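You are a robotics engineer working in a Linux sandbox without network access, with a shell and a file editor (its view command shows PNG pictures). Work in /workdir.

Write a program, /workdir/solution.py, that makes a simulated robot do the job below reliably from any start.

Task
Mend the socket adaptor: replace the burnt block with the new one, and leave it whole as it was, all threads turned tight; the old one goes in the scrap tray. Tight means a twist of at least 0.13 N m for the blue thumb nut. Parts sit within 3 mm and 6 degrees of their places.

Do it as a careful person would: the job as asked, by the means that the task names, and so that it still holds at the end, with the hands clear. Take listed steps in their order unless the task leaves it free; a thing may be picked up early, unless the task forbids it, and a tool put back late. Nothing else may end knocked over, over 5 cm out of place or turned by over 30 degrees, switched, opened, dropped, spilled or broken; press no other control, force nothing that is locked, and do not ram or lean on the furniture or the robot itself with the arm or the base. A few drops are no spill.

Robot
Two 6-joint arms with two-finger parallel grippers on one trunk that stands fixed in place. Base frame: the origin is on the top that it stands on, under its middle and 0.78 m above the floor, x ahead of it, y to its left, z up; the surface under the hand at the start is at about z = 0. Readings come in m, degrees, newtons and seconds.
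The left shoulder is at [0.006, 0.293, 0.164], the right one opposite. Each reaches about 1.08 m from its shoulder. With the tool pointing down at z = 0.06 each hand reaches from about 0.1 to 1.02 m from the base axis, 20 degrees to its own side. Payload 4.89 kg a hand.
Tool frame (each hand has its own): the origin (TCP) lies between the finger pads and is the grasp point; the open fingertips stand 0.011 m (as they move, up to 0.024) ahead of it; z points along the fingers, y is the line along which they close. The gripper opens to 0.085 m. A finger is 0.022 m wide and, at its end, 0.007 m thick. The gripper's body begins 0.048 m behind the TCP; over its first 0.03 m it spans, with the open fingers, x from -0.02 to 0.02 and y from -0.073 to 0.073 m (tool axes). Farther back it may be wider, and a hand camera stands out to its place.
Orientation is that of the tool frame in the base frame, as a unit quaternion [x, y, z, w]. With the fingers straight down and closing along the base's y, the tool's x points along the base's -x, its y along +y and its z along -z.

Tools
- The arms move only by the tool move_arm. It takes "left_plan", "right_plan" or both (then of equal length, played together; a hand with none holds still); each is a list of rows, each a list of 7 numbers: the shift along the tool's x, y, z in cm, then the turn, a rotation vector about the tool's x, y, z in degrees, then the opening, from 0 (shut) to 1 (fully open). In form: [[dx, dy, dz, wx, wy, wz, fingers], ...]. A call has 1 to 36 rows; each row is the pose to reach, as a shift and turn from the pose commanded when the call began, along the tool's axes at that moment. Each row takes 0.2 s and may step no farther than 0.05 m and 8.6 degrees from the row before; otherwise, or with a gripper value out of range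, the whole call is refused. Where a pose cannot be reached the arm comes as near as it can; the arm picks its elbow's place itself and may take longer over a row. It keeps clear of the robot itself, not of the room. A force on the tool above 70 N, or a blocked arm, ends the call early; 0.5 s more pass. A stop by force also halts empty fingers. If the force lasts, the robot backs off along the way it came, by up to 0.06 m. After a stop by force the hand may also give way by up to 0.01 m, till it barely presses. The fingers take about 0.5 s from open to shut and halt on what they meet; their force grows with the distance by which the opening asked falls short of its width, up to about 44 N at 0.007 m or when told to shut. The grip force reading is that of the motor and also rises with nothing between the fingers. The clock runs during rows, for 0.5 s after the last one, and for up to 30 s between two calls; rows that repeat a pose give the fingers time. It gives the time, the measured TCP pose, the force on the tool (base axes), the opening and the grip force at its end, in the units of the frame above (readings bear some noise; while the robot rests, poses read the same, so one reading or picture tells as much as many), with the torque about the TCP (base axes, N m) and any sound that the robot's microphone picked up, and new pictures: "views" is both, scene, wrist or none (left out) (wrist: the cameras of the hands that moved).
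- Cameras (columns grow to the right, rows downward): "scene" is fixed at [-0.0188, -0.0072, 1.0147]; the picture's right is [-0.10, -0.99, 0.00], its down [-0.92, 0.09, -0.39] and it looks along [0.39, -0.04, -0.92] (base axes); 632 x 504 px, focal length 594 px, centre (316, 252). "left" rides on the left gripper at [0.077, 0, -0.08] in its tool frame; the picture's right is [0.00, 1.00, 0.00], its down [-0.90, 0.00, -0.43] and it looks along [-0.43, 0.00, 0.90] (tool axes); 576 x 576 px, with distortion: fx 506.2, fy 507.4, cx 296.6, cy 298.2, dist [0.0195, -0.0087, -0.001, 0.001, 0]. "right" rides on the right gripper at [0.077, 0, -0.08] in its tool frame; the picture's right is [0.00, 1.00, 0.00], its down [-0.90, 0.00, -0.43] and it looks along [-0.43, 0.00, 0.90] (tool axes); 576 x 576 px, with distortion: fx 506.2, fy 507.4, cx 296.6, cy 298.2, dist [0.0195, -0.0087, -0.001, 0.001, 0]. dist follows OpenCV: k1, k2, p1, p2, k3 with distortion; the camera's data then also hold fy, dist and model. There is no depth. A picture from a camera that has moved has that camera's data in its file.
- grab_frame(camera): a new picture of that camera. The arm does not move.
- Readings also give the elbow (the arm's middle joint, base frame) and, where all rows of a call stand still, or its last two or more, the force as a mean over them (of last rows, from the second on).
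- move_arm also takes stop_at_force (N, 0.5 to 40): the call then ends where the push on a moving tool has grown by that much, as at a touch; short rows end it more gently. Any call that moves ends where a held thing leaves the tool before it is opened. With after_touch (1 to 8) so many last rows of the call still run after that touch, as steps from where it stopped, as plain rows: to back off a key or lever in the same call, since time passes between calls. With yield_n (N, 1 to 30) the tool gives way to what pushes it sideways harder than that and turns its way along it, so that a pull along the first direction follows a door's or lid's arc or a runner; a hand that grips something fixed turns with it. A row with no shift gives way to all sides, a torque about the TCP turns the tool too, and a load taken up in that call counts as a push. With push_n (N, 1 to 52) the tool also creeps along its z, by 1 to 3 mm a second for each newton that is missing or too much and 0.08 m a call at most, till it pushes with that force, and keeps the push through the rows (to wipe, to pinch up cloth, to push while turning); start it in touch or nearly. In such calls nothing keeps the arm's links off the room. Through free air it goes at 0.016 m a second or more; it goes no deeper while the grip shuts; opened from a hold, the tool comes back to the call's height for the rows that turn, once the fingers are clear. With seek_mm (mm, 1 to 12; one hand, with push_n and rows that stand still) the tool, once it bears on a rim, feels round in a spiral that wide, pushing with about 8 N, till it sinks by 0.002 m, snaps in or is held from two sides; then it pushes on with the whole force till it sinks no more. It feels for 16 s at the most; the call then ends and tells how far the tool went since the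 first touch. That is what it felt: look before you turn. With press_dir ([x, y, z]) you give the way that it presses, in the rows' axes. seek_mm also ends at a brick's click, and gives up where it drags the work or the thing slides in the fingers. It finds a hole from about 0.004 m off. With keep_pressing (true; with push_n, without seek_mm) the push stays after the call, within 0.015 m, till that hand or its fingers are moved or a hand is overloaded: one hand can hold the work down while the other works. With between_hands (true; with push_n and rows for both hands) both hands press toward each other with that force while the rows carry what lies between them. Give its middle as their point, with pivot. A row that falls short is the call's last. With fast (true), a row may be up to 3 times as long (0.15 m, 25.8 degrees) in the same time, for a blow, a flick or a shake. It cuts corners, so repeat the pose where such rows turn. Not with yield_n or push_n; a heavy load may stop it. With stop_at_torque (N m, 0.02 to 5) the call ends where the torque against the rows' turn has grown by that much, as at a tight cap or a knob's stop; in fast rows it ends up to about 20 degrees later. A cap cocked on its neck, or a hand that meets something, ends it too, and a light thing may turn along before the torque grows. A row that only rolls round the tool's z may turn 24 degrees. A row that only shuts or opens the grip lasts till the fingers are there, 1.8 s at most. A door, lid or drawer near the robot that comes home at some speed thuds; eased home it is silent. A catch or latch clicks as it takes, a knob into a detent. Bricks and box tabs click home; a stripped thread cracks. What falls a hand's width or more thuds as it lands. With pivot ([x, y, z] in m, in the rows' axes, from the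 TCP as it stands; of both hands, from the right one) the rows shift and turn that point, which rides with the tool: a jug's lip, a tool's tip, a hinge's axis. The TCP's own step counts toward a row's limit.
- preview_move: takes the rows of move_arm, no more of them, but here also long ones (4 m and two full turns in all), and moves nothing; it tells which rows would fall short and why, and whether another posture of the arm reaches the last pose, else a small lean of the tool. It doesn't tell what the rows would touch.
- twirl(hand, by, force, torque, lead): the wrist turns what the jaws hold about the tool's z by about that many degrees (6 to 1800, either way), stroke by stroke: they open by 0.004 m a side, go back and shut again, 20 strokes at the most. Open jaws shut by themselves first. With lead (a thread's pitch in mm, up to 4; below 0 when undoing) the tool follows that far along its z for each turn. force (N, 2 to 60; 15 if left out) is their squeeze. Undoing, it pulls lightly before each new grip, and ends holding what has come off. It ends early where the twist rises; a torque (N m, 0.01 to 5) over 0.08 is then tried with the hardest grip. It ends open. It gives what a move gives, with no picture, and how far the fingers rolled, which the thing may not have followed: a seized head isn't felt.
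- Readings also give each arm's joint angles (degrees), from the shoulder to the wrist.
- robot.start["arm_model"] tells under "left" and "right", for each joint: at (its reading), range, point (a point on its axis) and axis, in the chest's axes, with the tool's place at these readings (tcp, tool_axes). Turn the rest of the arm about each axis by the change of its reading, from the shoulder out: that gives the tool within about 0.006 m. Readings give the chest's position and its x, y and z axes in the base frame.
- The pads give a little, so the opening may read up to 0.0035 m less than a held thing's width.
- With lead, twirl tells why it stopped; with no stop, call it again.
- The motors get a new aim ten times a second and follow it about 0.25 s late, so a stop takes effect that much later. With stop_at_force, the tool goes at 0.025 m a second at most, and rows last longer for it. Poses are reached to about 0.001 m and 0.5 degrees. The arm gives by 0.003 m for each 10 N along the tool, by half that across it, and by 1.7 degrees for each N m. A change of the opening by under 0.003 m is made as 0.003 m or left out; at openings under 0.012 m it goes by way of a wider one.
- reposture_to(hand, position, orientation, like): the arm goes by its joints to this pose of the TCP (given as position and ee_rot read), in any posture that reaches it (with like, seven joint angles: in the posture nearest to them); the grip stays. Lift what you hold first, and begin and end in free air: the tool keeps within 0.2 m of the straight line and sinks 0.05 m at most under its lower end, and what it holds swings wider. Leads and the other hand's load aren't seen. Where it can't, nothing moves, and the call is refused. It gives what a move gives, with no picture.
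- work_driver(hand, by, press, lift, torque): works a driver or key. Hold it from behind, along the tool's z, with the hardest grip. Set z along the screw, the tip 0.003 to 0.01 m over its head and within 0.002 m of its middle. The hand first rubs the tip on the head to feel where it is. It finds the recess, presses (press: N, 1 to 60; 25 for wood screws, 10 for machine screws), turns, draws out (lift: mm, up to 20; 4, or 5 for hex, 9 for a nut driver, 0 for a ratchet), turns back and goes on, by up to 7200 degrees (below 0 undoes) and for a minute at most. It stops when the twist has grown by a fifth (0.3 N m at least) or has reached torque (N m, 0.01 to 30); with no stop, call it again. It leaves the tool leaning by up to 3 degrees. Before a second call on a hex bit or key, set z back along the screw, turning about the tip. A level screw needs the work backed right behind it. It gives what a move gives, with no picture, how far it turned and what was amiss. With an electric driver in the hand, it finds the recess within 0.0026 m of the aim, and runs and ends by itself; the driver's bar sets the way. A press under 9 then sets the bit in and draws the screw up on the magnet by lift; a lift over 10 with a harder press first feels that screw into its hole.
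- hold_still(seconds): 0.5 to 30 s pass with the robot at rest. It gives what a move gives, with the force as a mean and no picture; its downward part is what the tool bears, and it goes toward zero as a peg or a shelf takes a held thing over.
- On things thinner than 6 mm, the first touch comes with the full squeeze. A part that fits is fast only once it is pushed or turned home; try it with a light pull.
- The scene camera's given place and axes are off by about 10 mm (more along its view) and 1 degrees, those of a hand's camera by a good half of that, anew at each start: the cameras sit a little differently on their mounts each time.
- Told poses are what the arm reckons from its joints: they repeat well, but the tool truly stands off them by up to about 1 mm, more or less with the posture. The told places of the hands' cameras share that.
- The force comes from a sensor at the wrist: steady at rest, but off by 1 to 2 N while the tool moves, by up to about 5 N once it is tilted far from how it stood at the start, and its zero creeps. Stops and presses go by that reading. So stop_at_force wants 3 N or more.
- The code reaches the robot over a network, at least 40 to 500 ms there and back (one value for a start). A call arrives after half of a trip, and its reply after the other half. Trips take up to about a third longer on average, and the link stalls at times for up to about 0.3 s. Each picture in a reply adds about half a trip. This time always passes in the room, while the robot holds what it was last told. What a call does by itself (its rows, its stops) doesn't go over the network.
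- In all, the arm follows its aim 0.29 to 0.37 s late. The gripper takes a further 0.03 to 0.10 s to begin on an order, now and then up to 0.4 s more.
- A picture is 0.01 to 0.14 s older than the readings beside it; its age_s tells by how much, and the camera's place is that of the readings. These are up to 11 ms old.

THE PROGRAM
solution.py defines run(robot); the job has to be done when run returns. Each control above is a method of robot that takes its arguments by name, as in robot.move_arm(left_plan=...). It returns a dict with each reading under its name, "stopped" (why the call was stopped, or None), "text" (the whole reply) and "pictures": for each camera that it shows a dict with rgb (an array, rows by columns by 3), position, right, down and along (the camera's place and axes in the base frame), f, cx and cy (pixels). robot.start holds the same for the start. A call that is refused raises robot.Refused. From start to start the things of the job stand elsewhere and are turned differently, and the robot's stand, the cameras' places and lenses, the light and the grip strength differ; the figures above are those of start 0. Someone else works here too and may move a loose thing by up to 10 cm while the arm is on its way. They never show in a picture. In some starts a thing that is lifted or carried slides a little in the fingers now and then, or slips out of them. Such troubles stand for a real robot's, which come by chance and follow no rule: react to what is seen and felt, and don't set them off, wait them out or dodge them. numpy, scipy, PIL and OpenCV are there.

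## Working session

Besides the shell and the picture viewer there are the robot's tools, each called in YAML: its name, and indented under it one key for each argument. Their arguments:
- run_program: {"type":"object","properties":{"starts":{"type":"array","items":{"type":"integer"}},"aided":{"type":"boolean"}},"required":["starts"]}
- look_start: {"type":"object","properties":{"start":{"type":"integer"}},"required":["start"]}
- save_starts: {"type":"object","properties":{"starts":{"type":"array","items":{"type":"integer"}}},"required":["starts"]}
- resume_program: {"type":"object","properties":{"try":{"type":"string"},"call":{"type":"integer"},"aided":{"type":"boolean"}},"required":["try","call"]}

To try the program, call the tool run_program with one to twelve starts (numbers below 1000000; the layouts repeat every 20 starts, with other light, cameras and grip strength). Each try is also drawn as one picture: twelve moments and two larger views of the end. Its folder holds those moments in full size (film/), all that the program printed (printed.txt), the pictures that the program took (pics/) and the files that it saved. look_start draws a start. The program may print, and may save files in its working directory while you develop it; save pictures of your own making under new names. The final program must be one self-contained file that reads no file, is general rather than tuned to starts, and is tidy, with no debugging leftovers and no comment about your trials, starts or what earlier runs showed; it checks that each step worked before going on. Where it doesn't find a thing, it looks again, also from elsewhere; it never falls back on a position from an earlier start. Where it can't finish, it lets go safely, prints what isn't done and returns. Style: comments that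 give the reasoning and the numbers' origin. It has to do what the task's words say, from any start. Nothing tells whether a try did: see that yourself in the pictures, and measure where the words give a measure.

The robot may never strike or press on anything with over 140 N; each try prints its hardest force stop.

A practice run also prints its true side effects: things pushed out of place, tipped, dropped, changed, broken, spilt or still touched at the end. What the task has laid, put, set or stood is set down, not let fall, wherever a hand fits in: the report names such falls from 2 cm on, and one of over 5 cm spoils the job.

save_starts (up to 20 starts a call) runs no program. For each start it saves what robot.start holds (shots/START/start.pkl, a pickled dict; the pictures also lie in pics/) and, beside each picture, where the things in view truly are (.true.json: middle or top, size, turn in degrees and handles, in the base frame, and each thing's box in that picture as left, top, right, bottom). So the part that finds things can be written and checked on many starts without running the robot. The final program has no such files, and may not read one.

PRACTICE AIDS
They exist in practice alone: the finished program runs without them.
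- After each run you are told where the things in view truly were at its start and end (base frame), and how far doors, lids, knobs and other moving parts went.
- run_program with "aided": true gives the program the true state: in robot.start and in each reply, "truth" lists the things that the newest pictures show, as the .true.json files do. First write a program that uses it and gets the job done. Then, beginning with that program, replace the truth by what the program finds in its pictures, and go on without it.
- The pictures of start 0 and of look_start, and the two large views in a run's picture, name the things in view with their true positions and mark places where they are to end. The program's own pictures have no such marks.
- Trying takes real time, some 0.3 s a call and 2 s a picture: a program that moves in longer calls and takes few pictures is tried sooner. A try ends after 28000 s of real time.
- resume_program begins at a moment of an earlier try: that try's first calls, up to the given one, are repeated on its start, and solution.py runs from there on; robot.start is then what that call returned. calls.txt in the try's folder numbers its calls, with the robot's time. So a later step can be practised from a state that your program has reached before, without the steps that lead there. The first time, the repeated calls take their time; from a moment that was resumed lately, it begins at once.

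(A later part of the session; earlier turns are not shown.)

```bash
cd /workdir && cat src/c_vision.py
```

```text
# ---------------------------------------------------------------------------------------------
# Seeing
# ---------------------------------------------------------------------------------------------

Found = namedtuple('Found', 'pose score seen pairs')


class View:
    """One picture, with its camera's place corrected by the mount's measured offset."""

    def __init__(self, picture, mount=np.zeros(6), hidden=()):
        u, _, v = np.linalg.svd(np.column_stack([picture['right'], picture['down'], picture['along']]))
        self.told = Pose(u @ v, picture['position'])
        self.camera = self.told.nudged(mount)
        self.focal = np.array([picture['f'], picture.get('fy') or picture['f']])
        self.centre = np.array([picture['cx'], picture['cy']])
        self.dist = np.zeros(5) if picture.get('dist') is None else np.array(picture['dist'], float)
        self.rgb = cv2.GaussianBlur(picture['rgb'].astype(np.float32), (0, 0), 0.8)   # against grain
        self.clear = np.zeros(self.rgb.shape[:2], np.uint8)
        self.clear[3:-3, 3:-3] = 1
        for corners in hidden:
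            hull = cv2.convexHull(np.round(self.project(corners)).astype(np.int32))
            cv2.fillConvexPoly(self.clear, hull, 0)

    def project(self, points, camera=None):
        """Pixels of points in the base frame (OpenCV's lens model)."""
        q = (camera or self.camera).inverse().at(points)
        depth = np.maximum(q[..., 2], MM)
        x, y = q[..., 0] / depth, q[..., 1] / depth
        k1, k2, p1, p2, k3 = self.dist
        r2 = np.minimum(x * x + y * y, 1.5)     # the polynomial folds back far outside the picture
        k = 1 + r2 * (k1 + r2 * (k2 + r2 * k3))
        return np.stack([x * k + 2 * p1 * x * y + p2 * (r2 + 2 * x * x),
                         y * k + p1 * (r2 + 2 * y * y) + 2 * p2 * x * y], -1) * self.focal + self.centre

    def sample(self, pixels):
        """Colours at a 2-d array of pixels, and whether each of them is in clear view."""
        u, v = np.clip(pixels, -9, 9999).astype(np.float32).transpose(2, 0, 1)
        return (cv2.remap(self.rgb, u, v, cv2.INTER_LINEAR, borderMode=cv2.BORDER_REPLICATE),
                cv2.remap(self.clear, u, v, cv2.INTER_NEAREST) > 0)

    def edges(self, points, tangents, reach):
        """For points of a model's edges: the picture's edge within reach pixels across each.

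        Gives the pixel, the edge's normal, the offset along it, a weight and the visibility.
        """
        pixel = self.project(points)
        along = self.project(points + 0.1 * MM * tangents) - pixel
        along /= np.linalg.norm(along, axis=1, keepdims=True) + 1e-9
        normal = along[:, ::-1] * [1, -1]
        steps = np.arange(-reach - 1.5, reach + 1.6, 0.5)
        across = pixel[:, None] + steps[:, None] * normal[:, None]
        before, _ = self.sample(across - along[:, None])
        middle, clear = self.sample(across)
        after, _ = self.sample(across + along[:, None])
        profile = (before + middle + after) / 3
        slope = np.linalg.norm(profile[:, 2:] - profile[:, :-2], axis=2)
        skew = np.linalg.norm(after - before, axis=2)[:, 1:-1] / 2
        steps = steps[1:-1]
        # Only a ridge of the slope that runs the model's way counts; the nearer one is preferred.
        inner = slope[:, 1:-1]
        ridge = (inner >= slope[:, :-2]) & (inner > slope[:, 2:]) & (skew[:, 1:-1] < 0.7 * inner)
        merit = ridge * np.sqrt(inner) * np.exp(-0.5 * (steps[1:-1] / reach) ** 2)
        rows, best = np.arange(len(pixel)), merit.argmax(1)
        a, b, c = (slope[rows, best + k] for k in range(3))
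        offset = steps[best + 1] + 0.25 * np.clip((a - c) / np.minimum(a - 2 * b + c, -1e-6), -1, 1)
        visible = clear[:, clear.shape[1] // 2]
        # Grain alone gives slopes of up to about 3 grey levels a pixel.
        return pixel, normal, offset, visible * ridge[rows, best] * ramp(b, 2.5, 7.0), visible


def fit(views, shape, pose, spread, reaches=(4, 3, 2, 2)):
    """Move a shape until its edges lie on those of the pictures.

    spread: how far (m, rad; in the shape's axes) the pose may be off; 0 holds that freedom fixed.
    The score is the share of its visible edge points that end within a pixel of an edge.
    """
    spread, total = np.asarray(spread, float), np.zeros(6)
    for reach in reaches:
        now, jacobian, offsets, weights, pairs, visible = pose.nudged(total), [], [], [], [], []
        for view in views:
            pixel, normal, offset, weight, seen = view.edges(now.at(shape.points), shape.tangents @ now.R.T, reach)
            moved = [view.project(now.nudged(1e-4 * axis).at(shape.points)) - pixel for axis in np.eye(6)]
            jacobian.append(np.einsum('kni,ni->nk', np.array(moved), normal) / 1e-4 * spread)
            offsets.append(offset), weights.append(weight), visible.append(seen)
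            pairs.append((pixel + offset[:, None] * normal, normal))
        jacobian, offsets, weights = np.vstack(jacobian), np.hstack(offsets), np.hstack(weights)
        used, step = total / np.where(spread > 0, spread, 1), np.zeros(6)
        for scale in (reach, reach / 2, reach / 3, reach / 3):      # false edges are let go by degrees
            w = weights / (1 + ((offsets - jacobian @ step) / scale) ** 2) ** 2
            step = np.linalg.solve((jacobian.T * w) @ jacobian + np.eye(6), (jacobian.T * w) @ offsets - used)
        total = total + step * spread
    slack = max(1.0, shape.slack * views[-1].focal[0] / np.linalg.norm(pose.t - views[-1].camera.t))
    good = weights * (abs(offsets - jacobian @ step) < slack)
    visible = np.hstack(visible)
    pairs = [pair + (share,) for pair, share in zip(pairs, np.split(good, len(views)))]
    return Found(pose.nudged(total), good.sum() / max(1, visible.sum()), visible.mean(), pairs)


def candidates(view, shape, plane, radius, sweep=90.0, cell=MM, count=4):
    """Likely poses of a shape's top face in a plane, within radius and sweep degrees of its frame.

    The picture is laid flat on that plane, so the face appears at its true size, and is compared
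    with the shape by the direction of its edges and by its colour.
    """
    half = int(np.hypot(shape.length, shape.width) / 2 / cell) + 5
    reach = int(radius / cell) + 1
    x, y = np.meshgrid(*2 * [np.arange(-half - reach, half + reach + 1) * cell])
    rgb, clear = view.sample(view.project(plane.at(np.stack([x, y, 0 * x], -1))))
    gx, gy = (cv2.Sobel(rgb, cv2.CV_32F, *order) / 8 for order in ((1, 0), (0, 1)))
    xx, yy, xy = (gx * gx).sum(2), (gy * gy).sum(2), (gx * gy).sum(2)
    strength = xx + yy + 6.0 ** 2       # edges of under 6 grey levels a cell fade out
    picture = np.dstack([(yy - xx) / strength, -2 * xy / strength, shape.colour(rgb) if shape.colour else 0 * xx])
    picture = (picture * clear[..., None]).astype(np.float32)

    # The turn between two templates moves the face's ends by 2.5 cells.
    turns = [0.0] if shape.round else np.linspace(-sweep, sweep, int(np.radians(2 * sweep) * half / 2.5) + 2)
    x, y = np.meshgrid(*2 * [np.arange(-half, half + 1) * cell])
    on_top = shape.points[:, 2] > -MM
    best = np.full((2 * reach + 1,) * 2, -9.0, np.float32)
    best_turn = np.zeros_like(best)
    for angle in turns:
        R = turn(angle)
        column, row = np.round(shape.points[on_top] @ R.T / cell + half).astype(int).T[:2]
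        tx, ty = (shape.tangents[on_top] @ R.T).T[:2]
        template = np.zeros(x.shape + (3,), np.float32)
        np.add.at(template, (row, column), np.column_stack([tx * tx - ty * ty, 2 * tx * ty, 0 * tx]) / len(tx))
        if shape.colour:
            inside = shape.face(R[0, 0] * x + R[1, 0] * y, R[0, 1] * x + R[1, 1] * y).astype(np.uint8)
            around = cv2.dilate(inside, np.ones((9, 9), np.uint8)) - inside
            template[..., 2] = 0.5 * inside / inside.sum() - 0.2 * around / around.sum()
        match = cv2.matchTemplate(picture, cv2.GaussianBlur(template, (0, 0), 0.6), cv2.TM_CCORR)
        best_turn[match > best] = angle
        best = np.maximum(best, match)
    poses = []
    while len(poses) < count and best.max() > 0.2:
        row, column = np.unravel_index(best.argmax(), best.shape)
        poses.append(plane @ flat((column - reach) * cell, (row - reach) * cell, 0, best_turn[row, column]))
        cv2.circle(best, (int(column), int(row)), max(3, int(0.4 * shape.width / cell)), -9.0, -1)
    return poses


def coloured(view, shape, pose):
    """How much of the visible face has the shape's colour."""
    x, y = np.meshgrid(np.linspace(-0.45, 0.45, 21) * shape.length, np.linspace(-0.45, 0.45, 11) * shape.width)
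    rgb, clear = view.sample(view.project(pose.at(np.stack([x, y, 0 * x], -1))))
    clear &= shape.face(x, y)
    return float(shape.colour(rgb)[clear].mean()) if clear.any() else 0.0


def find(view, shape, planes, radius, spread, sweep=90.0, by_colour=True):
    """Every match of a shape within radius of the planes' origins, the best first."""
    matches = []
    for plane in planes:
        # A cell is about two pixels, and fine enough for the shape's smallest features.
        cell = max(2 * np.linalg.norm(plane.t - view.camera.t) / view.focal[0], shape.length / 170)
        cell = min(cell, shape.width / 16)
        for start in candidates(view, shape, plane, radius, sweep, cell):
            found = fit([view], shape, start, spread)
            if (found.score >= shape.least and found.seen >= 0.5
                    and not (by_colour and shape.colour and coloured(view, shape, found.pose) < 0.35)):
                matches.append(found)
    return sorted(matches, key=lambda found: -found.score)


def calibrate(views, matches, height):
    """The camera's offset on its mount and the cover's pose, from views of it from all sides.

    An error of the mount turns with the wrist while the cover stays put, which tells them apart.
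    """
    def residuals(x):
        points = flat(x[6], x[7], height, x[8]).at(SHUT.points)
        rows = [x[:6] / [0.006, 0.006, 0.006, 0.01, 0.01, 0.01]]    # the mount's stated tolerance
        for view, match in zip(views, matches):
            pixels, normals, weights = match.pairs[0]
            rows.append(((view.project(points, view.told.nudged(x[:6])) - pixels) * normals).sum(1) * weights)
        return np.hstack(rows)

    first = matches[0].pose
    best = least_squares(residuals, [0, 0, 0, 0, 0, 0, first.t[0], first.t[1], first.yaw], loss='soft_l1',
                         x_scale=[MM] * 3 + [0.005] * 3 + [MM, MM, 0.5])
    return best.x[:6], flat(best.x[6], best.x[7], height, best.x[8]), np.sqrt(np.mean(best.fun ** 2))



def triangulate(rays):
    """The point nearest to several lines, each given by two of its points."""
    across = [np.eye(3) - np.outer(b - a, b - a) / ((b - a) @ (b - a)) for a, b in rays]
    return np.linalg.solve(sum(across), sum(m @ a for m, (a, _) in zip(across, rays)))
```

```bash
cd /workdir && cat src/d_hand.py src/e_arm.py
```

```text
# ---------------------------------------------------------------------------------------------
# The gripper's outline, for the pictures and for keeping clear of things
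# ---------------------------------------------------------------------------------------------

FULL = 85 * MM      # the widest opening


def tip(opening):
    """How far the fingertips stand ahead of the TCP; they swing forward as they close."""
    return np.interp(opening, np.array([19, 32, 58, 76, 85]) * MM, np.array([23.7, 23, 18.6, 13.5, 11]) * MM)


def fingers(opening):
    """Boxes (two opposite corners, tool frame) round pad, finger and knuckle on either side."""
    a, end = opening / 2 / MM, tip(opening) / MM
    return [np.array([[-x, s * (a + inner), end - low], [x, s * (a + outer), end - high]]) * MM
            for s in (1, -1)
            for x, inner, outer, low, high in ((11, 0, 7.5, 0, 38), (11, 6, 16, 10, 45), (20, 2, 33, 42, 70))]


def corners(box):
    return np.array([[box[i, 0], box[j, 1], box[k, 2]] for i in (0, 1) for j in (0, 1) for k in (0, 1)])


def hand_points(opening):
    """Points on the undersides of fingers, body and camera, in the tool frame."""
    knuckles = 58 + 0.18 * opening / MM     # the body spans 73 mm a side with the fingers open
    body = [[[-20, -knuckles, -48], [20, knuckles, -75]], [[-40, -74, -75], [40, 74, -99]],
            [[40, -30, -55], [108, 30, -99]]]
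    points = []
    for box in fingers(opening) + list(np.array(body) * MM):
        x, y = np.meshgrid(*(np.linspace(a, b, int(abs(b - a) / (8 * MM)) + 2) for a, b in box.T[:2]))
        points.append(np.column_stack([x.ravel(), y.ravel(), np.full(x.size, box[0, 2])]))
    return np.vstack(points)


Obstacle = namedtuple('Obstacle', 'top length width')      # a box that reaches down from its top's frame


def walls(top, length, width, thickness):
    """The four walls of an open box."""
    return ([Obstacle(top @ flat(0, s * (width - thickness) / 2, 0), length, thickness) for s in (1, -1)]
            + [Obstacle(top @ flat(s * (length - thickness) / 2, 0, 0), thickness, width) for s in (1, -1)])


def clearance(points, obstacles):
    """The least gap between sets of points (the last axis but one) and the obstacles."""
    gap = np.ones(points.shape[:-2])
    for top, length, width in obstacles:
        q = top.inverse().at(points)
        beside = np.maximum(abs(q[..., 0]) - length / 2, abs(q[..., 1]) - width / 2)
        gap = np.minimum(gap, np.maximum(beside, q[..., 2]).min(-1))
    return gap


# ---------------------------------------------------------------------------------------------
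# Moving
# ---------------------------------------------------------------------------------------------

class Slipped(Exception):
    """What the fingers held has left them."""


class Arm:
    """One arm, moved to poses in the base frame."""

    WRIST = 169.0       # the last joint is used up to here; its range is 175 degrees either way

    def __init__(self, robot, side):
        self.robot, self.side = robot, side
        self.foot = np.array(robot.start['chest position']) + robot.start['arm_model'][side]['point'][0]
        self.read(robot.start)
        self.opening = self.width
        self.held_width = None
        # Rows count from the pose last commanded, which is not told. It is tracked in aim.
        self.aim, self.readings = self.pose, 1

    def read(self, reply):
        side = self.side
        self.pose = Pose(Rotation.from_quat(reply[side + '_ee_rot']).as_matrix(), reply[side + '_position'])
        self.force, self.moment = np.array(reply[side + '_wrist_force']), np.array(reply[side + '_moment'])
        self.width, self.wrist = reply[side + '_grip_width'], reply[side + '_joint angles'][6]
        self.stopped = reply['stopped']

    def plan(self, steps):
        """Steps of (pose, opening) in the robot's own form."""
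        rows = []
        for pose, opening in steps:
            shift = self.aim.inverse() @ pose
            rows.append([*(shift.t * 100).tolist(), *Rotation.from_matrix(shift.R).as_rotvec(degrees=True).tolist(),
                         float(np.clip(opening / FULL, 0, 1))])
        return {self.side + '_plan': rows}

    def play(self, steps, free=False, **options):
        """Run steps of (pose, opening). free: the hand ends without touching anything fixed."""
        self.read(self.robot.move_arm(**self.plan(steps), **options))
        self.aim, self.opening = steps[-1]
        if self.stopped or 'push_n' in options:
            self.aim, self.readings = self.pose, 1
        elif free:
            # The joints stick and slip by half a millimetre, so the readings are averaged.
            self.readings = min(self.readings + 1, 5)
            error = self.aim.inverse() @ self.pose
            self.aim = self.aim.nudged(np.r_[error.t, Rotation.from_matrix(error.R).as_rotvec()] / self.readings)
        if self.held_width and self.opening == 0 and self.width < self.held_width - 4 * MM:
            self.held_width = None
            raise Slipped()

    def wrist_at(self, goal, roll):
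        """The wrist's angle after rolling to goal; the shoulder's swing adds to it."""
        now, then = (np.degrees(np.arctan2(*(p - self.foot)[1::-1])) for p in (self.aim.t, goal.t))
        return self.wrist + wrap(then - now) - roll

    def roll_to(self, goal):
        """The way round to goal's yaw that keeps the wrist within its range."""
        roll = wrap(goal.yaw - self.aim.yaw)
        return min((roll, roll - np.copysign(360, roll)),
                   key=lambda way: max(abs(self.wrist_at(goal, way)), self.WRIST))

    def can_turn_to(self, goal):
        return abs(self.wrist_at(goal, self.roll_to(goal))) < self.WRIST - 4

    def can_reach(self, goal):
        """Whether the arm gets there with its wrist in range and without meeting the other arm."""
        halfway = down((self.aim.t + goal.t) / 2, self.aim.yaw + self.roll_to(goal) / 2)
        plan = self.plan([(halfway, self.opening), (goal, self.opening)])
        return self.can_turn_to(goal) and 'fall short' not in self.robot.preview_move(**plan)['text']

    def move(self, goal, opening=None, roll=None, step=35 * MM, rate=23.0, rest=1, **options):
        """Go straight to goal, by at most step and rate degrees of roll a row. Tells whether it was stopped."""
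        opening = self.opening if opening is None else opening
        roll = self.roll_to(goal) if roll is None else roll
        start = self.aim
        lean = Rotation.from_matrix((turn(roll) @ start.R).T @ goal.R).as_rotvec()
        distance, leaning = np.linalg.norm(goal.t - start.t), np.degrees(np.linalg.norm(lean))
        if distance > 0.2 * MM * abs(roll) / rate or leaning > 1 or start.tilt > 1:
            rate = min(rate, 8.0)       # only a pure roll may exceed 8.6 degrees a row
        count = int(max(distance / step, (abs(roll) + leaning) / rate)) + 1
        steps = [(Pose(turn(roll * s) @ start.R @ Rotation.from_rotvec(lean * s).as_matrix(),
                       start.t + s * (goal.t - start.t)), opening) for s in np.arange(1, count + 1) / count]
        steps += steps[-1:] * rest
        for first in range(0, len(steps), 36):
            self.play(steps[first:first + 36], **options)
            if self.stopped:
                return True
        return False

    def go(self, goal, opening=None, **options):
        """A move through free air, which has to arrive."""
        if self.move(goal, opening, free=True, **options):
            raise Trouble('the arm was stopped on its way: %s' % self.stopped)
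        if np.linalg.norm(self.pose.t - goal.t) > 6 * MM:
            raise Trouble('the arm cannot reach %s' % np.round(goal.t, 3))

    def feel(self, goal, force=4.0):
        """Go to goal slowly and stop at a touch. Tells whether there was one."""
        return self.move(goal, step=5 * MM, rest=0, stop_at_force=force)

    def grip(self, opening):
        if opening > 0:
            self.held_width = None
        self.play([(self.aim, opening)])

    def roll(self, degrees, rise=0.0, **options):
        """Turn about the upright tool's axis, anticlockwise from above, and rise evenly."""
        goal = down(self.aim.t + rise * UP, self.aim.yaw + degrees)
        return self.move(goal, roll=degrees, rest=0, **options)

    def rest(self):
        """A reading at rest, where the force sensor is steady."""
        self.read(self.robot.hold_still(seconds=0.5))
```

```bash
cd /workdir && cat src/f_job.py
```

```text
# ---------------------------------------------------------------------------------------------
# The bench: where things are, and where there is room
# ---------------------------------------------------------------------------------------------

# How far a pose may be off in a fit (m, rad): level at a known height, level, and lying anyhow.
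LEVEL = (0.003, 0.003, 0, 0, 0, 0.05)
UPRIGHT = (0.003, 0.003, 0.005, 0, 0, 0.05)
LOOSE = (0.003, 0.003, 0.005, 0.05, 0.08, 0.05)
TILT_NOISE = 3.5    # degrees; one picture tells a small part's lean no better
GAP = 6 * MM        # between an open finger and the part
TRIES = 8

Grip = namedtuple('Grip', 'tool opening room')


class Part:
    """A loose thing and where it was last seen."""

    def __init__(self, shape, pose=None):
        self.shape, self.pose = shape, pose


class Bench:
    def __init__(self, base, shoulder):
        self.base, self.board = base, None      # the base's rim and the board's top
        self.shoulder = shoulder                # of the idle arm
        self.cover, self.plate, self.burnt = (Part(shape, self.seat(shape)) for shape in (COVER, PLATE, BURNT))
        self.nuts = [Part(NUT, self.seat(NUT, end)) for end in (-1, 1)]
        self.new, self.tray = Part(NEW), Part(TRAY)
        self.parts = [self.cover, self.plate, self.burnt, self.new, self.tray] + self.nuts

    def seat(self, shape, end=0):
        """Where a part belongs on the base; a nut at one end (-1 or 1) of it."""
        return self.base @ flat(end * STUD, 0, TOP[shape])

    def floor(self):
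        return self.base.t[2] + BOARD_TOP

    def back(self):
        """The x of the board's far edge. Behind it stands the leaflet, with drawings of the parts."""
        return self.board.at(corners(BOARD.box))[:, 0].max() if self.board else self.base.t[0] + 0.2

    def on_stud(self, nut):
        x, y, z = self.base.inverse().at(nut.pose.t)
        return np.hypot(abs(x) - STUD, y) < 4 * MM and -3 * MM < z - TOP[NUT] < NUT.height

    def in_tray(self, part):
        x, y, z = self.tray.pose.inverse().at(part.pose.t)
        return abs(x) < TRAY.length / 2 - 10 * MM and abs(y) < TRAY.width / 2 - 10 * MM and z < 4 * MM

    # ----- what a picture shows ------------------------------------------------------------------

    def sight(self, view, part, planes, radius, sweep, by_colour=True):
        """The pose of the part's best match in these planes, or None."""
        shape = part.shape
        # The rounded rims of nut and tray tell no depth, so they stay in the plane.
        spread = LEVEL if shape in (NUT, TRAY) else LOOSE
        twins = [nut.pose.t for nut in self.nuts if shape is NUT and nut is not part]
        for match in find(view, shape, planes, radius, spread, sweep, by_colour):
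            pose = match.pose
            span = NUT.width / 2 * view.focal[0] / np.linalg.norm(pose.t - view.camera.t)
            if pose.t[0] > self.back() + 0.03 or any(
                    np.linalg.norm(view.project(twin) - view.project(pose.t)) < span for twin in twins):
                continue
            if spread is LOOSE and pose.tilt < TILT_NOISE:
                pose = fit([view], shape, flat(*pose.t, pose.yaw), UPRIGHT, reaches=(3, 2, 2)).pose
            # Both ends look alike. The nearer reading is kept, so that a part goes back as it was.
            before = part.pose or self.base
            return pose if pose.R[:, 0] @ before.R[:, 0] >= 0 else pose @ flat(0, 0, 0, 180)
        return None

    def near(self, view, part, radius=12 * MM):
        """Whether the picture shows the part about where it was; its pose is then renewed."""
        # Close to the hand a nut's top mirrors grey, so its colour is not asked for.
        pose = self.sight(view, part, [part.pose], radius, 10, by_colour=part.shape is not NUT)
        part.pose = pose or part.pose
        return pose is not None

    def anywhere(self, view, part):
        """Whether the picture shows the part at all, on the bench or on top of the adaptor."""
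        camera, height = view.camera, part.shape.height
        ahead = camera.R[:, 2] * (camera.t[2] - self.floor() - height) / -camera.R[2, 2]
        # The picture spans 60 degrees and is slanted, so its middle lies beyond the optical axis.
        middle = flat(*(camera.t + ahead * [1.1, 1.1, 1]))
        pose = self.sight(view, part, [middle], 0.72 * np.linalg.norm(ahead), 90)
        if pose is None and part is not self.tray:
            planes = [self.base.shifted((z + height) * UP) for z in np.arange(-10, 50, 11) * MM]
            pose = self.sight(view, part, planes, 0.09, 90)
        part.pose = pose or part.pose
        return pose is not None

    def take_stock(self, view, but=None):
        """Renew from a wide picture what lies beside the adaptor."""
        if self.board is None:
            top = self.base.shifted(BOARD_TOP * UP)
            for match in find(view, BOARD, [top, top @ flat(0, 0, 0, 90)], 0.12, LEVEL, sweep=3)[:1]:
                self.board = match.pose
        for part in self.parts:
            if part.pose is None:
                self.anywhere(view, part)
            elif part is not but and part.pose.t[2] < self.base.t[2] and not self.near(view, part):
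                self.anywhere(view, part)

    def stud(self, view, end):
        """The tip of a stud. It stands up to 0.9 mm off the middle of its hole in the cover."""
        for match in find(view, COVER, [self.cover.pose], 4 * MM, LEVEL, sweep=2)[:1]:
            self.cover.pose = match.pose
        both = self.cover.pose.at([[x, 0, STUD_TOP - TOP[COVER]] for x in (STUD, -STUD)])
        hole = min(both, key=lambda point: np.linalg.norm(point - self.seat(NUT, end).t))
        facing = np.degrees(np.arctan2(*(view.camera.t - hole)[1::-1]))
        best = max((fit([view], STUD_TIP, flat(*(hole + offset), facing), (MM, MM, 0, 0, 0, 0), reaches=(2, 2))
                    for offset in ring(0.7 * MM, 6)), key=lambda match: match.score)
        return best.pose.t if best.score > 0.6 and np.linalg.norm(best.pose.t - hole) < 1.5 * MM else hole

    # ----- room ----------------------------------------------------------------------------------

    def obstacles(self, but, margin=0.0):
        """Everything that the hand could meet; loose parts are taken larger by margin."""
        boxes = [Obstacle(self.base.shifted(CRADLE_TOP * UP), *CRADLE)]
        boxes += walls(self.base, BASE.length, BASE.width, 3 * MM)
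        boxes += [Obstacle(self.base @ flat(end * STUD, 0, STUD_TOP), 9 * MM, 9 * MM) for end in (1, -1)]
        for part in self.parts:
            if part is not but:
                size = part.shape.length + 2 * margin, part.shape.width + 2 * margin
                boxes += walls(part.pose, *size, 5 * MM + margin) if part is self.tray else [Obstacle(part.pose, *size)]
        # The leaflet leans away at about 55 degrees, with tall things beside it.
        boxes += [Obstacle(flat(self.back() + behind + 0.5, 0, top), 1.0, 3.0)
                  for behind, top in ((0.025, 0.04), (0.055, 0.08), (0.085, 0.12), (0.11, 0.28))]
        return boxes

    def inside_edge(self, points):
        """How far sets of points stay within the board."""
        return (BOARD.box[1, :2] - abs(self.board.inverse().at(points)[..., :2])).min((-2, -1))

    def plan_grip(self, part, arm):
        """Of all ways to take a part across its width, the plainest one that leaves the hand room."""
        shape, obstacles = part.shape, self.obstacles(part)
        if shape.round:
            ways = [(0.0, yaw) for yaw in range(0, 360, 15)]
        else:
            ways = [(share * shape.length, yaw) for share in (0, 0.15, -0.15, 0.3, -0.3) for yaw in (0, 180)]
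        grips = []
        for shift, yaw in ways:
            tool = part.pose @ down([shift, 0, tip(shape.width) - shape.depth], yaw)
            for gap in (GAP, GAP / 2) if arm.can_turn_to(tool) else ():
                opening = shape.width + 2 * gap
                room = clearance(tool.at(hand_points(opening)), obstacles)
                # Room counts up to 8 mm; each millimetre of it is worth 20 mm of grip off the middle.
                merit = min(room, 8 * MM) - abs(shift) / 20 - (GAP - gap) / 2 - 1e-6 * abs(arm.roll_to(tool))
                grips.append((room > 0, merit, Grip(tool, opening, room)))
        for _, _, grip in sorted(grips, key=lambda entry: entry[:2], reverse=True):
            if arm.can_reach(grip.tool):
                return grip
        raise Trouble('the %s is out of reach' % shape.name)

    def plan_drag(self, part, arm):
        """Where the shut fingertips can press on a hemmed-in part, and the shift that frees it most."""
        shape, obstacles = part.shape, self.obstacles(part)
        tools = [part.pose @ down([share * shape.length, 0, tip(0)], yaw)
                 for share in (0, 0.35, -0.35) for yaw in range(0, 360, 90)]
        tool = max(filter(arm.can_reach, tools),
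                   key=lambda way: min(clearance(way.at(hand_points(0)), obstacles), 4 * MM))
        points = np.vstack([part.pose.at(shape.underside), tool.at(hand_points(0))])
        shifts = np.array(ring(30 * MM, 16)[1:])
        room = sum(clearance(points + share * shifts[:, None], obstacles) for share in (0.3, 0.6, 1))
        edge = self.inside_edge(part.pose.at(shape.underside) + shifts[:, None])
        return tool, shifts[np.argmax(room + np.minimum(edge, 0))]

    def free_place(self, part, grasp, arm):
        """A place on the board for the held part, near the adaptor but with room all round."""
        shape, obstacles = part.shape, self.obstacles(part, margin=20 * MM)
        x, y = np.meshgrid(*(np.arange(low, high, 0.01) for low, high in BOARD.box.T[:2]))
        places = self.board.at(np.column_stack([x.ravel(), y.ravel(), np.full(x.size, shape.height)]))
        # The hand comes no nearer than 0.18 m to the idle shoulder; 0.1 m more in case the part is moved.
        carry, apart = (np.linalg.norm((places - point)[:, :2], axis=1) for point in (self.base.t, self.shoulder))
        cost, ways = carry / 30 + np.maximum(0.28 - apart, 0) / 6, []
        for yaw in self.base.yaw + np.arange(0, 360, 90):
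            lying = flat(0, 0, 0, yaw)
            tool, underside = lying @ grasp.inverse(), lying.at(shape.underside)
            points = np.vstack([underside, tool.at(hand_points(shape.width + 2 * GAP))])
            room = np.minimum(clearance(places[:, None] + points, obstacles),
                              2 * self.inside_edge(places[:, None] + underside))
            # Room counts up to 25 mm; beyond that, the shortest carry and the least roll win.
            merit = np.minimum(room, 25 * MM) - cost - 2e-5 * abs(arm.roll_to(tool.shifted(self.base.t)))
            ways += [(merit[k], lying.shifted(places[k])) for k in np.argsort(-merit)[:20] if room[k] > -10 * MM]
        for _, place in sorted(ways, key=lambda way: -way[0]):
            if arm.can_reach(place @ grasp.inverse()):
                return place
        raise Trouble('there is no free place for the %s' % shape.name)


# ---------------------------------------------------------------------------------------------
# The job
# ---------------------------------------------------------------------------------------------

SHOULDER = 0.14                 # how far inward of its arm's foot a shoulder lies
STROKE = 2 * Arm.WRIST - 6      # degrees that a nut is turned in one grip
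NUT_OPENING = NUT.width + 10 * MM
# The task asks for 0.13 N m. The twist read just after a step sinks by two fifths as the pads
# creep, so this much leaves 0.13 even at rest, and it is well under the 0.4 at which they slip.
TIGHT = 0.23


class Job:
    def __init__(self, robot):
        self.robot = robot
        self.arm, self.left = Arm(robot, 'right'), Arm(robot, 'left')
        self.mount = np.zeros(6)
        self.bench = None
        self.held = self.grasp = None       # the part in the fingers and its pose in the tool frame

    # ----- looking -------------------------------------------------------------------------------

    def look(self):
        """A picture from the hand. A held part lies in front of the fingers, so then they hide nothing."""
        picture = self.robot.grab_frame(camera='right')['pictures']['right']
        hidden = [] if self.held else [self.arm.pose.at(corners(box)) for box in fingers(self.arm.width)]
        return View(picture, self.mount, hidden)

    def overviews(self, middle, yaws=(0, 90, 180, -90)):
        """Pictures of about 0.4 m round a point, from one side after the other."""
        for yaw in yaws:
            # 0.36 m up the hand is over everything on the bench.
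            goal = down(np.r_[middle[:2], 0.36] + turn(yaw) @ [-0.10, 0, 0], yaw)
            if self.arm.can_reach(goal):
                self.travel(goal, FULL)
                yield self.look()

    def spot_adaptor(self, view, middle, radius):
        """The closed adaptor in a wide picture. The blue nuts tell it from the leaflet's drawing."""
        plane = flat(middle[0], middle[1], BOARD.height - BOARD_TOP + TOP[COVER])   # the table is near z = 0
        for start in candidates(view, SHUT, plane, radius, 90.0, 2 * MM, count=12):
            found = fit([view], SHUT, start, (0.01, 0.01, 0.01, 0.02, 0.02, 0.1))
            nuts = [coloured(view, NUT, found.pose @ flat(end * STUD, 0, 10 * MM)) for end in (1, -1)]
            if found.score > SHUT.least and min(nuts) > 0.4:
                return found.pose
        return None

    def find_adaptor(self):
        """Its rough pose, and a wide picture of the bench round it."""
        places = [(0.35, 0.0), (0.35, 0.3), (0.35, -0.3)]       # a sweep over the bench within reach
        guess = self.spot_adaptor(View(self.robot.start['pictures']['scene']), (0.4, 0.0), 0.45)
        if guess is not None:
            places.insert(0, guess.t[:2] + [0, -0.03])
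        for yaws in ((0,), (90, -90)):
            for place in places:
                for view in self.overviews(place, yaws):
                    pose = self.spot_adaptor(view, place, 0.25)
                    if pose is not None:
                        return flat(*pose.t, pose.yaw % 180), view
        raise Trouble('the adaptor was not found')

    def survey(self):
        """Find the adaptor, measure the camera's mount on it, and find the other things."""
        arm = self.arm
        rough, wide = self.find_adaptor()
        views, matches = [], []
        for yaw, height in ((-180, 0.12), (-90, 0.085), (0, 0.12), (90, 0.085)):
            goal = down(rough.t + height * UP, rough.yaw + yaw)
            if arm.can_reach(goal):
                self.travel(goal, FULL)
                view = self.look()
                for match in find(view, SHUT, [rough], 0.025, (0.01, 0.01, 0.01, 0.03, 0.03, 0.1), sweep=8)[:1]:
                    views.append(view)
                    matches.append(match)
        if len(views) < 3:
            raise Trouble('the adaptor was not seen clearly from close by')
< truncated lines 270-424 >
...sp = down([seen.t[0], 0, seen.t[2]], 0 if part.shape.round else 180 * round(seen.yaw / 180))

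    def drag(self, part):
        """Draw a hemmed-in part into the open: the pads grip its top better than the board grips it."""
        tool, shift = self.bench.plan_drag(part, self.arm)
        self.hover(tool, 0.0)
        self.arm.feel(tool.shifted(-4 * MM * UP))
        self.arm.move(self.arm.aim.shifted(shift), step=3 * MM, push_n=6.0)
        part.pose = part.pose.shifted(shift)

    def check_grasp(self, view):
        """Measure how the part lies in the fingers now. Tells whether it is level enough to be fitted."""
        shape, tool = self.held.shape, self.arm.pose
        expected = tool @ self.grasp
        if shape is NUT:
            matches = find(view, NUT, [expected], 8 * MM, (0.003, 0.001, 0, 0, 0.1, 0), by_colour=False)
            if not matches:
                return False
            # The picture gives a line of sight. A nut slides downward, so it is taken to have kept its x.
            eye, seen = tool.inverse().at([view.camera.t, matches[0].pose.t])
            self.grasp = down(eye + (seen - eye) * (self.grasp.t[0] - eye[0]) / (seen[0] - eye[0]), 0)
            return matches[0].pose.tilt < 2 * TILT_NOISE
        planes = [expected.shifted(-slid * UP) for slid in (0, 5 * MM)]
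        pose = self.bench.sight(view, Part(shape, expected), planes, 12 * MM, 4, by_colour=False)
        if pose is not None:
            self.grasp = tool.inverse() @ pose
        return pose is not None and pose.tilt < TILT_NOISE

    def let_go(self):
        arm, part = self.arm, self.held
        part.pose = flat(*arm.pose.at(self.grasp.t), (arm.pose @ self.grasp).yaw)
        arm.grip(min(FULL, part.shape.width + 2 * GAP))
        self.held = None

    def set_down(self, pose):
        """Lower the held part until it stands at pose and let go, unless something is in the way."""
        arm = self.arm
        self.hover(pose @ self.grasp.inverse())
        known = self.check_grasp(self.look())
        tool = Pose(arm.aim.R, pose.t - arm.aim.R @ self.grasp.t)
        # 15 mm further down covers the step from the board to the table. A slide on the way makes
        # a part touch a few millimetres early; the lowest thing that could be in the way is 8 mm high.
        arm.feel(tool.shifted(-15 * MM * UP), force=3.0)
        if arm.pose.t[2] > tool.t[2] + 2 * MM:
            known = self.check_grasp(self.look())
        if known and arm.pose.at(self.grasp.t)[2] > pose.t[2] + 5 * MM:
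            return False
        self.let_go()
        self.rise()
        return True

    def park(self, part):
        """Set the held part aside on the board."""
        for _ in range(TRIES):
            if self.set_down(self.bench.free_place(part, self.grasp, self.arm)):
                part.pose = flat(*part.pose.t[:2], self.bench.floor() + part.shape.height, part.pose.yaw)
                return True
            self.take_stock()
        raise Trouble('the %s could not be set down' % part.shape.name)

    def carry(self, part, put):
        """Take a part and put it somewhere; start afresh if it slips or does not go there."""
        for _ in range(TRIES):
            try:
                if self.held is not part:
                    self.pick(part)
                if put(part):
                    return
            except Slipped:
                print('The %s slipped out of the fingers.' % part.shape.name)
                below = self.arm.pose @ self.grasp
                part.pose, self.held = flat(*below.t[:2], self.bench.floor() + part.shape.height, below.yaw), None
        raise Trouble('the %s could not be put in its place' % part.shape.name)

    def reachable(self, pose):
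        """The pose for the held part, or the same end for end if the wrist cannot turn to it."""
        return pose if self.arm.can_turn_to(pose @ self.grasp.inverse()) else pose @ flat(0, 0, 0, 180)

    # ----- block, plate and cover ----------------------------------------------------------------

    def scrap(self, part):
        """Set the held part down in the middle of the tray, which is looked at again on the way."""
        bench, tray = self.bench, self.bench.tray
        inside = flat(0, 0, TRAY_FLOOR - TRAY.height + part.shape.height)
        # From 155 mm up and 40 mm to one side, the block in the fingers hides little of the tray.
        self.hover(self.reachable(tray.pose @ inside) @ self.grasp.inverse() @ flat(-0.04, 0, -0.155))
        view = self.look()
        if not (bench.near(view, tray) or bench.anywhere(view, tray)):
            self.search(tray)
        if not self.set_down(self.reachable(tray.pose @ inside)):
            return False
        self.travel(self.arm.aim, FULL)
        view = self.look()
        return bench.near(view, tray) and bench.near(view, part) and bench.in_tray(part)

    def put_on(self, part):
        """Lower the held block, plate or cover over its pegs. Tells whether it is seated."""
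        arm, seat = self.arm, self.reachable(self.bench.seat(part.shape))
        # The pegs' tips forgive a little over a millimetre, so a ring that wide is tried after a miss.
        for offset in ring(1.2 * MM, 4):
            self.hover(seat @ self.grasp.inverse())
            if not self.check_grasp(self.look()):
                break
            tool = (seat @ self.grasp.inverse()).shifted(offset)
            arm.go(Pose(tool.R, self.above(tool.t) - 8 * MM * UP))
            arm.feel(tool.shifted(-4 * MM * UP), force=5.0)
            # On top of its pegs a part stands at least 7 mm too high.
            if arm.pose.t[2] < tool.t[2] + 4.5 * MM:
                self.let_go()
                return self.is_seated(part)
        self.park(part)
        self.measure_base()
        return False

    def is_seated(self, part):
        """Look from the side whether a part lies level and fully down in its place."""
        bench = self.bench
        view = self.side_view() if part is bench.cover else self.measure_base()
        part.pose = bench.seat(part.shape)
        if not bench.near(view, part):
            return False
        # The task allows 3 mm and 6 degrees; the holes' play alone makes up 1 mm.
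        off = bench.seat(part.shape).inverse() @ part.pose
        if np.hypot(*off.t[:2]) > 2.7 * MM or abs(off.t[2]) > 2.5 * MM or off.tilt > 0.1 or abs(off.yaw) > 4:
            return False
        part.pose = part.pose.shifted(-off.t[2] * UP)
        return True

    # ----- the nuts ------------------------------------------------------------------------------

    def wind(self, nut, wrist):
        """Open a little, come level with the nut and roll to this angle of the wrist, for a new stroke."""
        arm = self.arm
        arm.grip(NUT_OPENING)
        roll = arm.wrist - wrist
        arm.move(down(nut.pose.t + (tip(NUT.width) - NUT.depth) * UP, arm.aim.yaw + roll), roll=roll, free=True)

    def undo(self, nut):
        """Turn a nut off its thread. Tells whether it is free, and in the fingers."""
        arm, free = self.arm, self.bench.seat(NUT).t[2] + THREAD
        for _ in range(2 * int(THREAD / PITCH * 360 / STROKE)):
            lead = PITCH * STROKE / 360
            last = nut.pose.t[2] + lead > free - 0.3 * MM
            self.wind(nut, STROKE / 2)
            if last:
                arm.rest()
            zero = arm.force[2]
            if not self.shut_on(nut):
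                return False
            rise = np.clip(free + 0.5 * MM - nut.pose.t[2], 0, lead)
            arm.roll(STROKE, rise)
            nut.pose = nut.pose.shifted(rise * UP)
            if last:
                # A nut that still holds would lift the adaptor, which weighs 2 N.
                arm.move(arm.aim.shifted(3 * MM * UP))
                arm.rest()
                if arm.force[2] > zero - 1.0:
                    nut.pose = nut.pose.shifted(3 * MM * UP)
                    return True
                arm.move(arm.aim.shifted(-3 * MM * UP))
        raise Trouble('a nut does not come off')

    def start_nut(self, nut, end):
        """Set the held nut on a stud and turn it until it has sunk to the thread."""
        arm, bench = self.arm, self.bench
        level = bench.seat(NUT).t[2] + THREAD
        for offset in ring(1.2 * MM, 4):
            place = bench.seat(NUT, end).t
            yaw = arm.aim.yaw + arm.wrist_at(down(place, 0), 0) + 120   # leaves the wrist room to turn
            # 8 mm higher than need be, the nut does not hide the stud's tip.
            self.travel(down(self.above(place) + 8 * MM * UP, yaw))
            view = self.look()
            if not self.check_grasp(view):
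                break
            tool = flat(*(bench.stud(view, end) + offset)[:2], level, yaw) @ self.grasp.inverse()
            arm.go(tool.shifted(14 * MM * UP))
            arm.feel(tool.shifted(-1 * MM * UP))
            # The nut's bore finds the stud's chamfer as it turns under a light push.
            arm.roll(-140, push_n=3.0)
            self.check_grasp(self.look())
            # On the stud's tip a nut stands 5 mm too high.
            if arm.pose.at(self.grasp.t)[2] < level + 2.5 * MM:
                self.let_go()
                nut.pose = flat(*nut.pose.t[:2], level)
                return True
            arm.roll(170)       # back, so that no thread can be holding when the hand rises
        self.park(nut)
        return False

    def run_down(self, nut):
        """Turn a started nut down and tighten it. Tells whether it came tight on the cover."""
        arm, lowest = self.arm, self.bench.seat(NUT).t[2]
        if not self.bench.near(self.look(), nut, 4 * MM):
            return False
        for _ in range(2 * int(THREAD / PITCH * 360 / STROKE)):
            self.wind(nut, -STROKE / 2)
            if not self.shut_on(nut):
                return False
            before, left = arm.wrist, nut.pose.t[2] - lowest
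            sink = min(PITCH * STROKE / 360, left)
            # A stop comes 0.3 s late and the twist grows by 0.009 N m a degree, so the last turns are slow.
            stopped = arm.roll(-STROKE, -sink, rate=23.0 if left - sink > 1.2 * MM else 6.0, stop_at_torque=0.1)
            nut.pose = nut.pose.shifted(-sink * (arm.wrist - before) / STROKE * UP)
            if stopped and self.tighten(nut):
                arm.grip(NUT_OPENING)
                # A nut that binds with turns still to go is cocked on its thread.
                return nut.pose.t[2] < lowest + 1.5 * MM
        arm.grip(NUT_OPENING)
        return False

    def tighten(self, nut):
        """Turn in small steps, reading the twist after each. Tells whether the nut came tight."""
        arm = self.arm
        self.wind(nut, min(arm.wrist, 40.0))
        arm.rest()
        zero, twists, turned = arm.moment[2], [0.0], 0.0
        arm.grip(0.0)
        while twists[-1] < TIGHT and turned < (110 if twists[-1] > 0.08 else 60):
            step = 7.0 if twists[-1] < 0.13 else 3.0
            arm.move(down(arm.aim.t, arm.aim.yaw - step), rest=2)
            twists.append(arm.moment[2] - zero)
            turned += step
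        # Weak fingers may slip before TIGHT; a steady 0.18 N m is still well over what is asked.
        tight = twists[-1] >= TIGHT or np.median(twists[-5:]) > 0.18
        if tight:
            print('A nut was tightened with %.2f N m.' % max(twists))
        return tight

    # ----- the whole -----------------------------------------------------------------------------

    def clear_left_arm(self):
        """The left hand starts over the work. It waits above the right wrist, ahead of its shoulder.

        Swung further out, the arm would bring its shoulder forward into the right hand's way.
        """
        left = self.left
        left.go(Pose(left.aim.R, np.r_[left.aim.t[:2], 0.45]))
        left.go(Pose(left.aim.R, np.r_[left.foot[:2] + [0.36, -0.11], 0.62]))

    def inspect(self):
        """A last look: the adaptor is whole, and the burnt block is still in the tray."""
        bench = self.bench
        view = self.side_view()
        if not all(bench.near(view, part, 4 * MM) for part in [bench.cover] + bench.nuts):
            view = self.side_view(1)
            if not all(bench.near(view, part, 4 * MM) for part in [bench.cover] + bench.nuts):
                raise Trouble('the cover and its nuts are not seen in their places')
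        self.take_stock()
        if not bench.in_tray(bench.burnt):
            self.carry(bench.burnt, self.scrap)

    def steps(self):
        """The work in its order, as (what, how)."""
        bench = self.bench

        def nut_on(end):
            return lambda nut: self.start_nut(nut, end) and self.run_down(nut)

        return [('take off the first nut', partial(self.carry, bench.nuts[0], self.park)),
                ('take off the second nut', partial(self.carry, bench.nuts[1], self.park)),
                ('take off the cover', partial(self.carry, bench.cover, self.park)),
                ('take off the guard plate', partial(self.carry, bench.plate, self.park)),
                ('put the burnt block in the tray', partial(self.carry, bench.burnt, self.scrap)),
                ('measure the open base', self.measure_base),
                ('put in the new block', partial(self.carry, bench.new, self.put_on)),
                ('put back the guard plate', partial(self.carry, bench.plate, self.put_on)),
                ('put back the cover', partial(self.carry, bench.cover, self.put_on)),
                ('put on and tighten the first nut', partial(self.carry, bench.nuts[0], nut_on(-1))),
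                ('put on and tighten the second nut', partial(self.carry, bench.nuts[1], nut_on(1))),
                ('check the result', self.inspect)]

    def withdraw(self):
        """Leave nothing in the fingers, and take the hand up out of the way."""
        with suppress(Trouble, Slipped, self.robot.Refused):
            if self.held:
                self.park(self.held)
        with suppress(Trouble, Slipped, self.robot.Refused):
            if self.held:       # with no free place, it is let go once it stands on whatever is underneath
                if self.arm.feel(Pose(self.arm.aim.R, np.r_[self.arm.aim.t[:2], self.bench.floor()]), force=3.0):
                    self.let_go()
            elif self.arm.opening == 0:
                self.arm.grip(min(FULL, self.arm.width + 2 * GAP))
        with suppress(Trouble, Slipped, self.robot.Refused):
            self.rise(0.3)


def run(robot):
    job, todo = Job(robot), [('the whole job', None)]
    try:
        job.clear_left_arm()
        job.survey()
        todo = job.steps()
        while todo:
            todo[0][1]()
            todo.pop(0)
        print('The adaptor is mended and the burnt block is in the scrap tray.')
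    except (Trouble, robot.Refused) as trouble:
        print('Stopped, because %s. Not done: %s.' % (trouble, '; '.join(what for what, _ in todo)))
    job.withdraw()
```

```bash
cd /workdir && sed -n 265,430p src/f_job.py
```

```text
                for match in find(view, SHUT, [rough], 0.025, (0.01, 0.01, 0.01, 0.03, 0.03, 0.1), sweep=8)[:1]:
                    views.append(view)
                    matches.append(match)
        if len(views) < 3:
            raise Trouble('the adaptor was not seen clearly from close by')
        self.mount, cover, _ = calibrate(views, matches, np.mean([match.pose.t[2] for match in matches]))

        # A near and a far view tell the camera's tilt from its shift, and fix its roll.
        touch = down(cover.t + tip(0) * UP, arm.aim.yaw)
        arm.go(touch.shifted(28 * MM * UP), 0.0)
        wide.camera = wide.told.nudged(self.mount)
        for view in (wide, self.look()):
            match = fit([view], SHUT, cover, LOOSE, reaches=(6, 4, 3, 2, 2))
            if match.score > SHUT.least:
                views.append(view)
                matches.append(match)

        # Pictures cannot tell the cover's height from the camera's own, so the fingertips feel it.
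        # A stop that leaves no push behind was the sensor's noise.
        arm.rest()
        zero = arm.force[2]
        for _ in range(TRIES):
            if not arm.feel(touch.shifted(-20 * MM * UP), force=3.0):
                raise Trouble('the cover was not felt where it was seen')
            arm.go(arm.aim.shifted(-1 * MM * UP))
            arm.rest()
            if arm.force[2] > zero + 1.0:
                break
        height = arm.pose.t[2] - tip(0)
        arm.go(arm.aim.shifted(20 * MM * UP))
        self.mount, cover, misfit = calibrate(views, matches, height)
        if misfit > 1.0:
            raise Trouble('the pictures of the adaptor do not agree')

        bench = self.bench = Bench(cover.shifted(-TOP[COVER] * UP), self.left.foot - [0, SHOULDER, 0])
        wide.camera = wide.told.nudged(self.mount)
        for view in chain([wide], self.overviews(bench.base.t), self.overviews(bench.base.t + [0, -0.15, 0])):
            bench.take_stock(view)
            if bench.board and bench.new.pose and bench.tray.pose:
                return
        raise Trouble('the board, the new block or the scrap tray was not found')

    def search(self, part):
        """Look for a part from high up, from all sides, round its last place and over the board."""
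        for view in chain(self.overviews(part.pose.t), self.overviews(self.bench.board.t)):
            if self.bench.anywhere(view, part):
                return
        raise Trouble('the %s was not found' % part.shape.name)

    def take_stock(self):
        """After an unlooked-for touch: something else may have been moved into the way."""
        self.bench.take_stock(next(self.overviews(self.bench.board.t)), but=self.held)

    def locate(self, part):
        """Look at a part from above, searching if it has gone."""
        bench = self.bench
        for _ in range(TRIES):
            grip = bench.plan_grip(part, self.arm)
            self.travel(down(self.above(grip.tool.t), grip.tool.yaw), grip.opening)
            view = self.look()
            if bench.near(view, part):
                if part.shape is not NUT or self.range_nut(part, view):
                    return
            elif not bench.anywhere(view, part):
                self.search(part)
        raise Trouble('the %s could not be made out from close by' % part.shape.name)

    def range_nut(self, nut, first):
        """A nut's height takes a second picture, a quarter turn from the first."""
        bench, rays = self.bench, [(first.camera.t, nut.pose.t)]
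        self.arm.roll(np.copysign(90, self.arm.wrist), free=True)
        second = self.look()
        if not bench.near(second, nut, radius=20 * MM):
            return False
        x, y, z = triangulate(rays + [(second.camera.t, nut.pose.t)])
        # That is good to about a millimetre; the seat and the board are known better.
        for known in (bench.seat(NUT).t[2], bench.floor() + NUT.height):
            z = known if -3 * MM < z - known < 1.5 * MM else z
        nut.pose = flat(x, y, z)
        return True

    def side_view(self, side=-1):
        """A picture across the adaptor that shows it from end to end."""
        base = self.bench.base
        self.travel(down(base.at([0, side * 0.02, 0.12]), base.yaw + side * 90), FULL)
        return self.look()

    def measure_base(self):
        """Look at the open base, which has a millimetre of play in its stand. Gives the picture."""
        for side in (-1, 1):
            view = self.side_view(side)
            for match in find(view, BASE, [self.bench.base], 6 * MM, LEVEL, sweep=3)[:1]:
                self.bench.base = match.pose
                return view
        raise Trouble('the base was not seen clearly')

    # ----- taking and setting down ---------------------------------------------------------------

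    def above(self, point):
        """The point over this one at which hand and load clear a nut on a stud by 12 mm."""
        hanging = tip(0)
        if self.held:
            hanging = max(hanging, self.grasp.at(corners(self.held.shape.box))[:, 2].max())
        return np.r_[point[:2], max(point[2], self.bench.seat(NUT).t[2] + THREAD + 12 * MM + hanging)]

    def rise(self, height=0.0):
        """Straight up, out of reach of the adaptor and at least to this height."""
        aim = self.arm.aim
        height = max(height, self.above(aim.t)[2]) if self.bench else height
        if aim.t[2] < height - MM:
            self.arm.go(Pose(aim.R, np.r_[aim.t[:2], height]), step=25 * MM)

    def travel(self, goal, opening=None):
        """Up and across to a pose in free air. The fingers stay shut on what they hold."""
        self.rise(goal.t[2])
        self.arm.go(goal, None if self.held else opening)

    def hover(self, tool, opening=None):
        self.travel(Pose(tool.R, self.above(tool.t)), opening)

    def pick(self, part):
        """Take a part, wherever it lies, and lift it clear."""
        arm, bench = self.arm, self.bench
        for _ in range(TRIES):
            self.locate(part)
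            grip = bench.plan_grip(part, arm)
            if grip.room < 0:
                self.drag(part)
                continue
            # The fingers come in along their own line, feeling their way.
            ready = grip.tool @ flat(0, 0, -25 * MM)
            self.hover(ready, grip.opening)
            if (grip.tool.tilt > 1 and arm.feel(ready)) or arm.feel(grip.tool):
                self.take_stock()
                continue
            # The part may have been moved while the hand was on its way.
            aimed = part.pose
            if not bench.near(self.look(), part, 5 * MM) or np.linalg.norm((part.pose.t - aimed.t)[:2]) > 2.5 * MM:
                continue
            if self.undo(part) if part.shape is NUT and bench.on_stud(part) else self.shut_on(part):
                self.hold(part)
                self.rise()
                return
        raise Trouble('the %s could not be taken' % part.shape.name)

    def shut_on(self, part):
        """Shut the fingers; they have the part if they stop at its width (the pads give 3.5 mm)."""
        opening = self.arm.opening
        self.arm.grip(0.0)
        if -4 * MM < self.arm.width - part.shape.width < 2 * MM:
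            return True
        self.arm.grip(opening)
        return False

    def hold(self, part):
        """Note how the part lies in the shut fingers, which have squared and centred it."""
        arm = self.arm
        arm.held_width, self.held = arm.width, part
        seen = arm.pose.inverse() @ part.pose
        self.grasp = down([seen.t[0], 0, seen.t[2]], 0 if part.shape.round else 180 * round(seen.yaw / 180))

    def drag(self, part):
        """Draw a hemmed-in part into the open: the pads grip its top better than the board grips it."""
        tool, shift = self.bench.plan_drag(part, self.arm)
        self.hover(tool, 0.0)
        self.arm.feel(tool.shifted(-4 * MM * UP))
```

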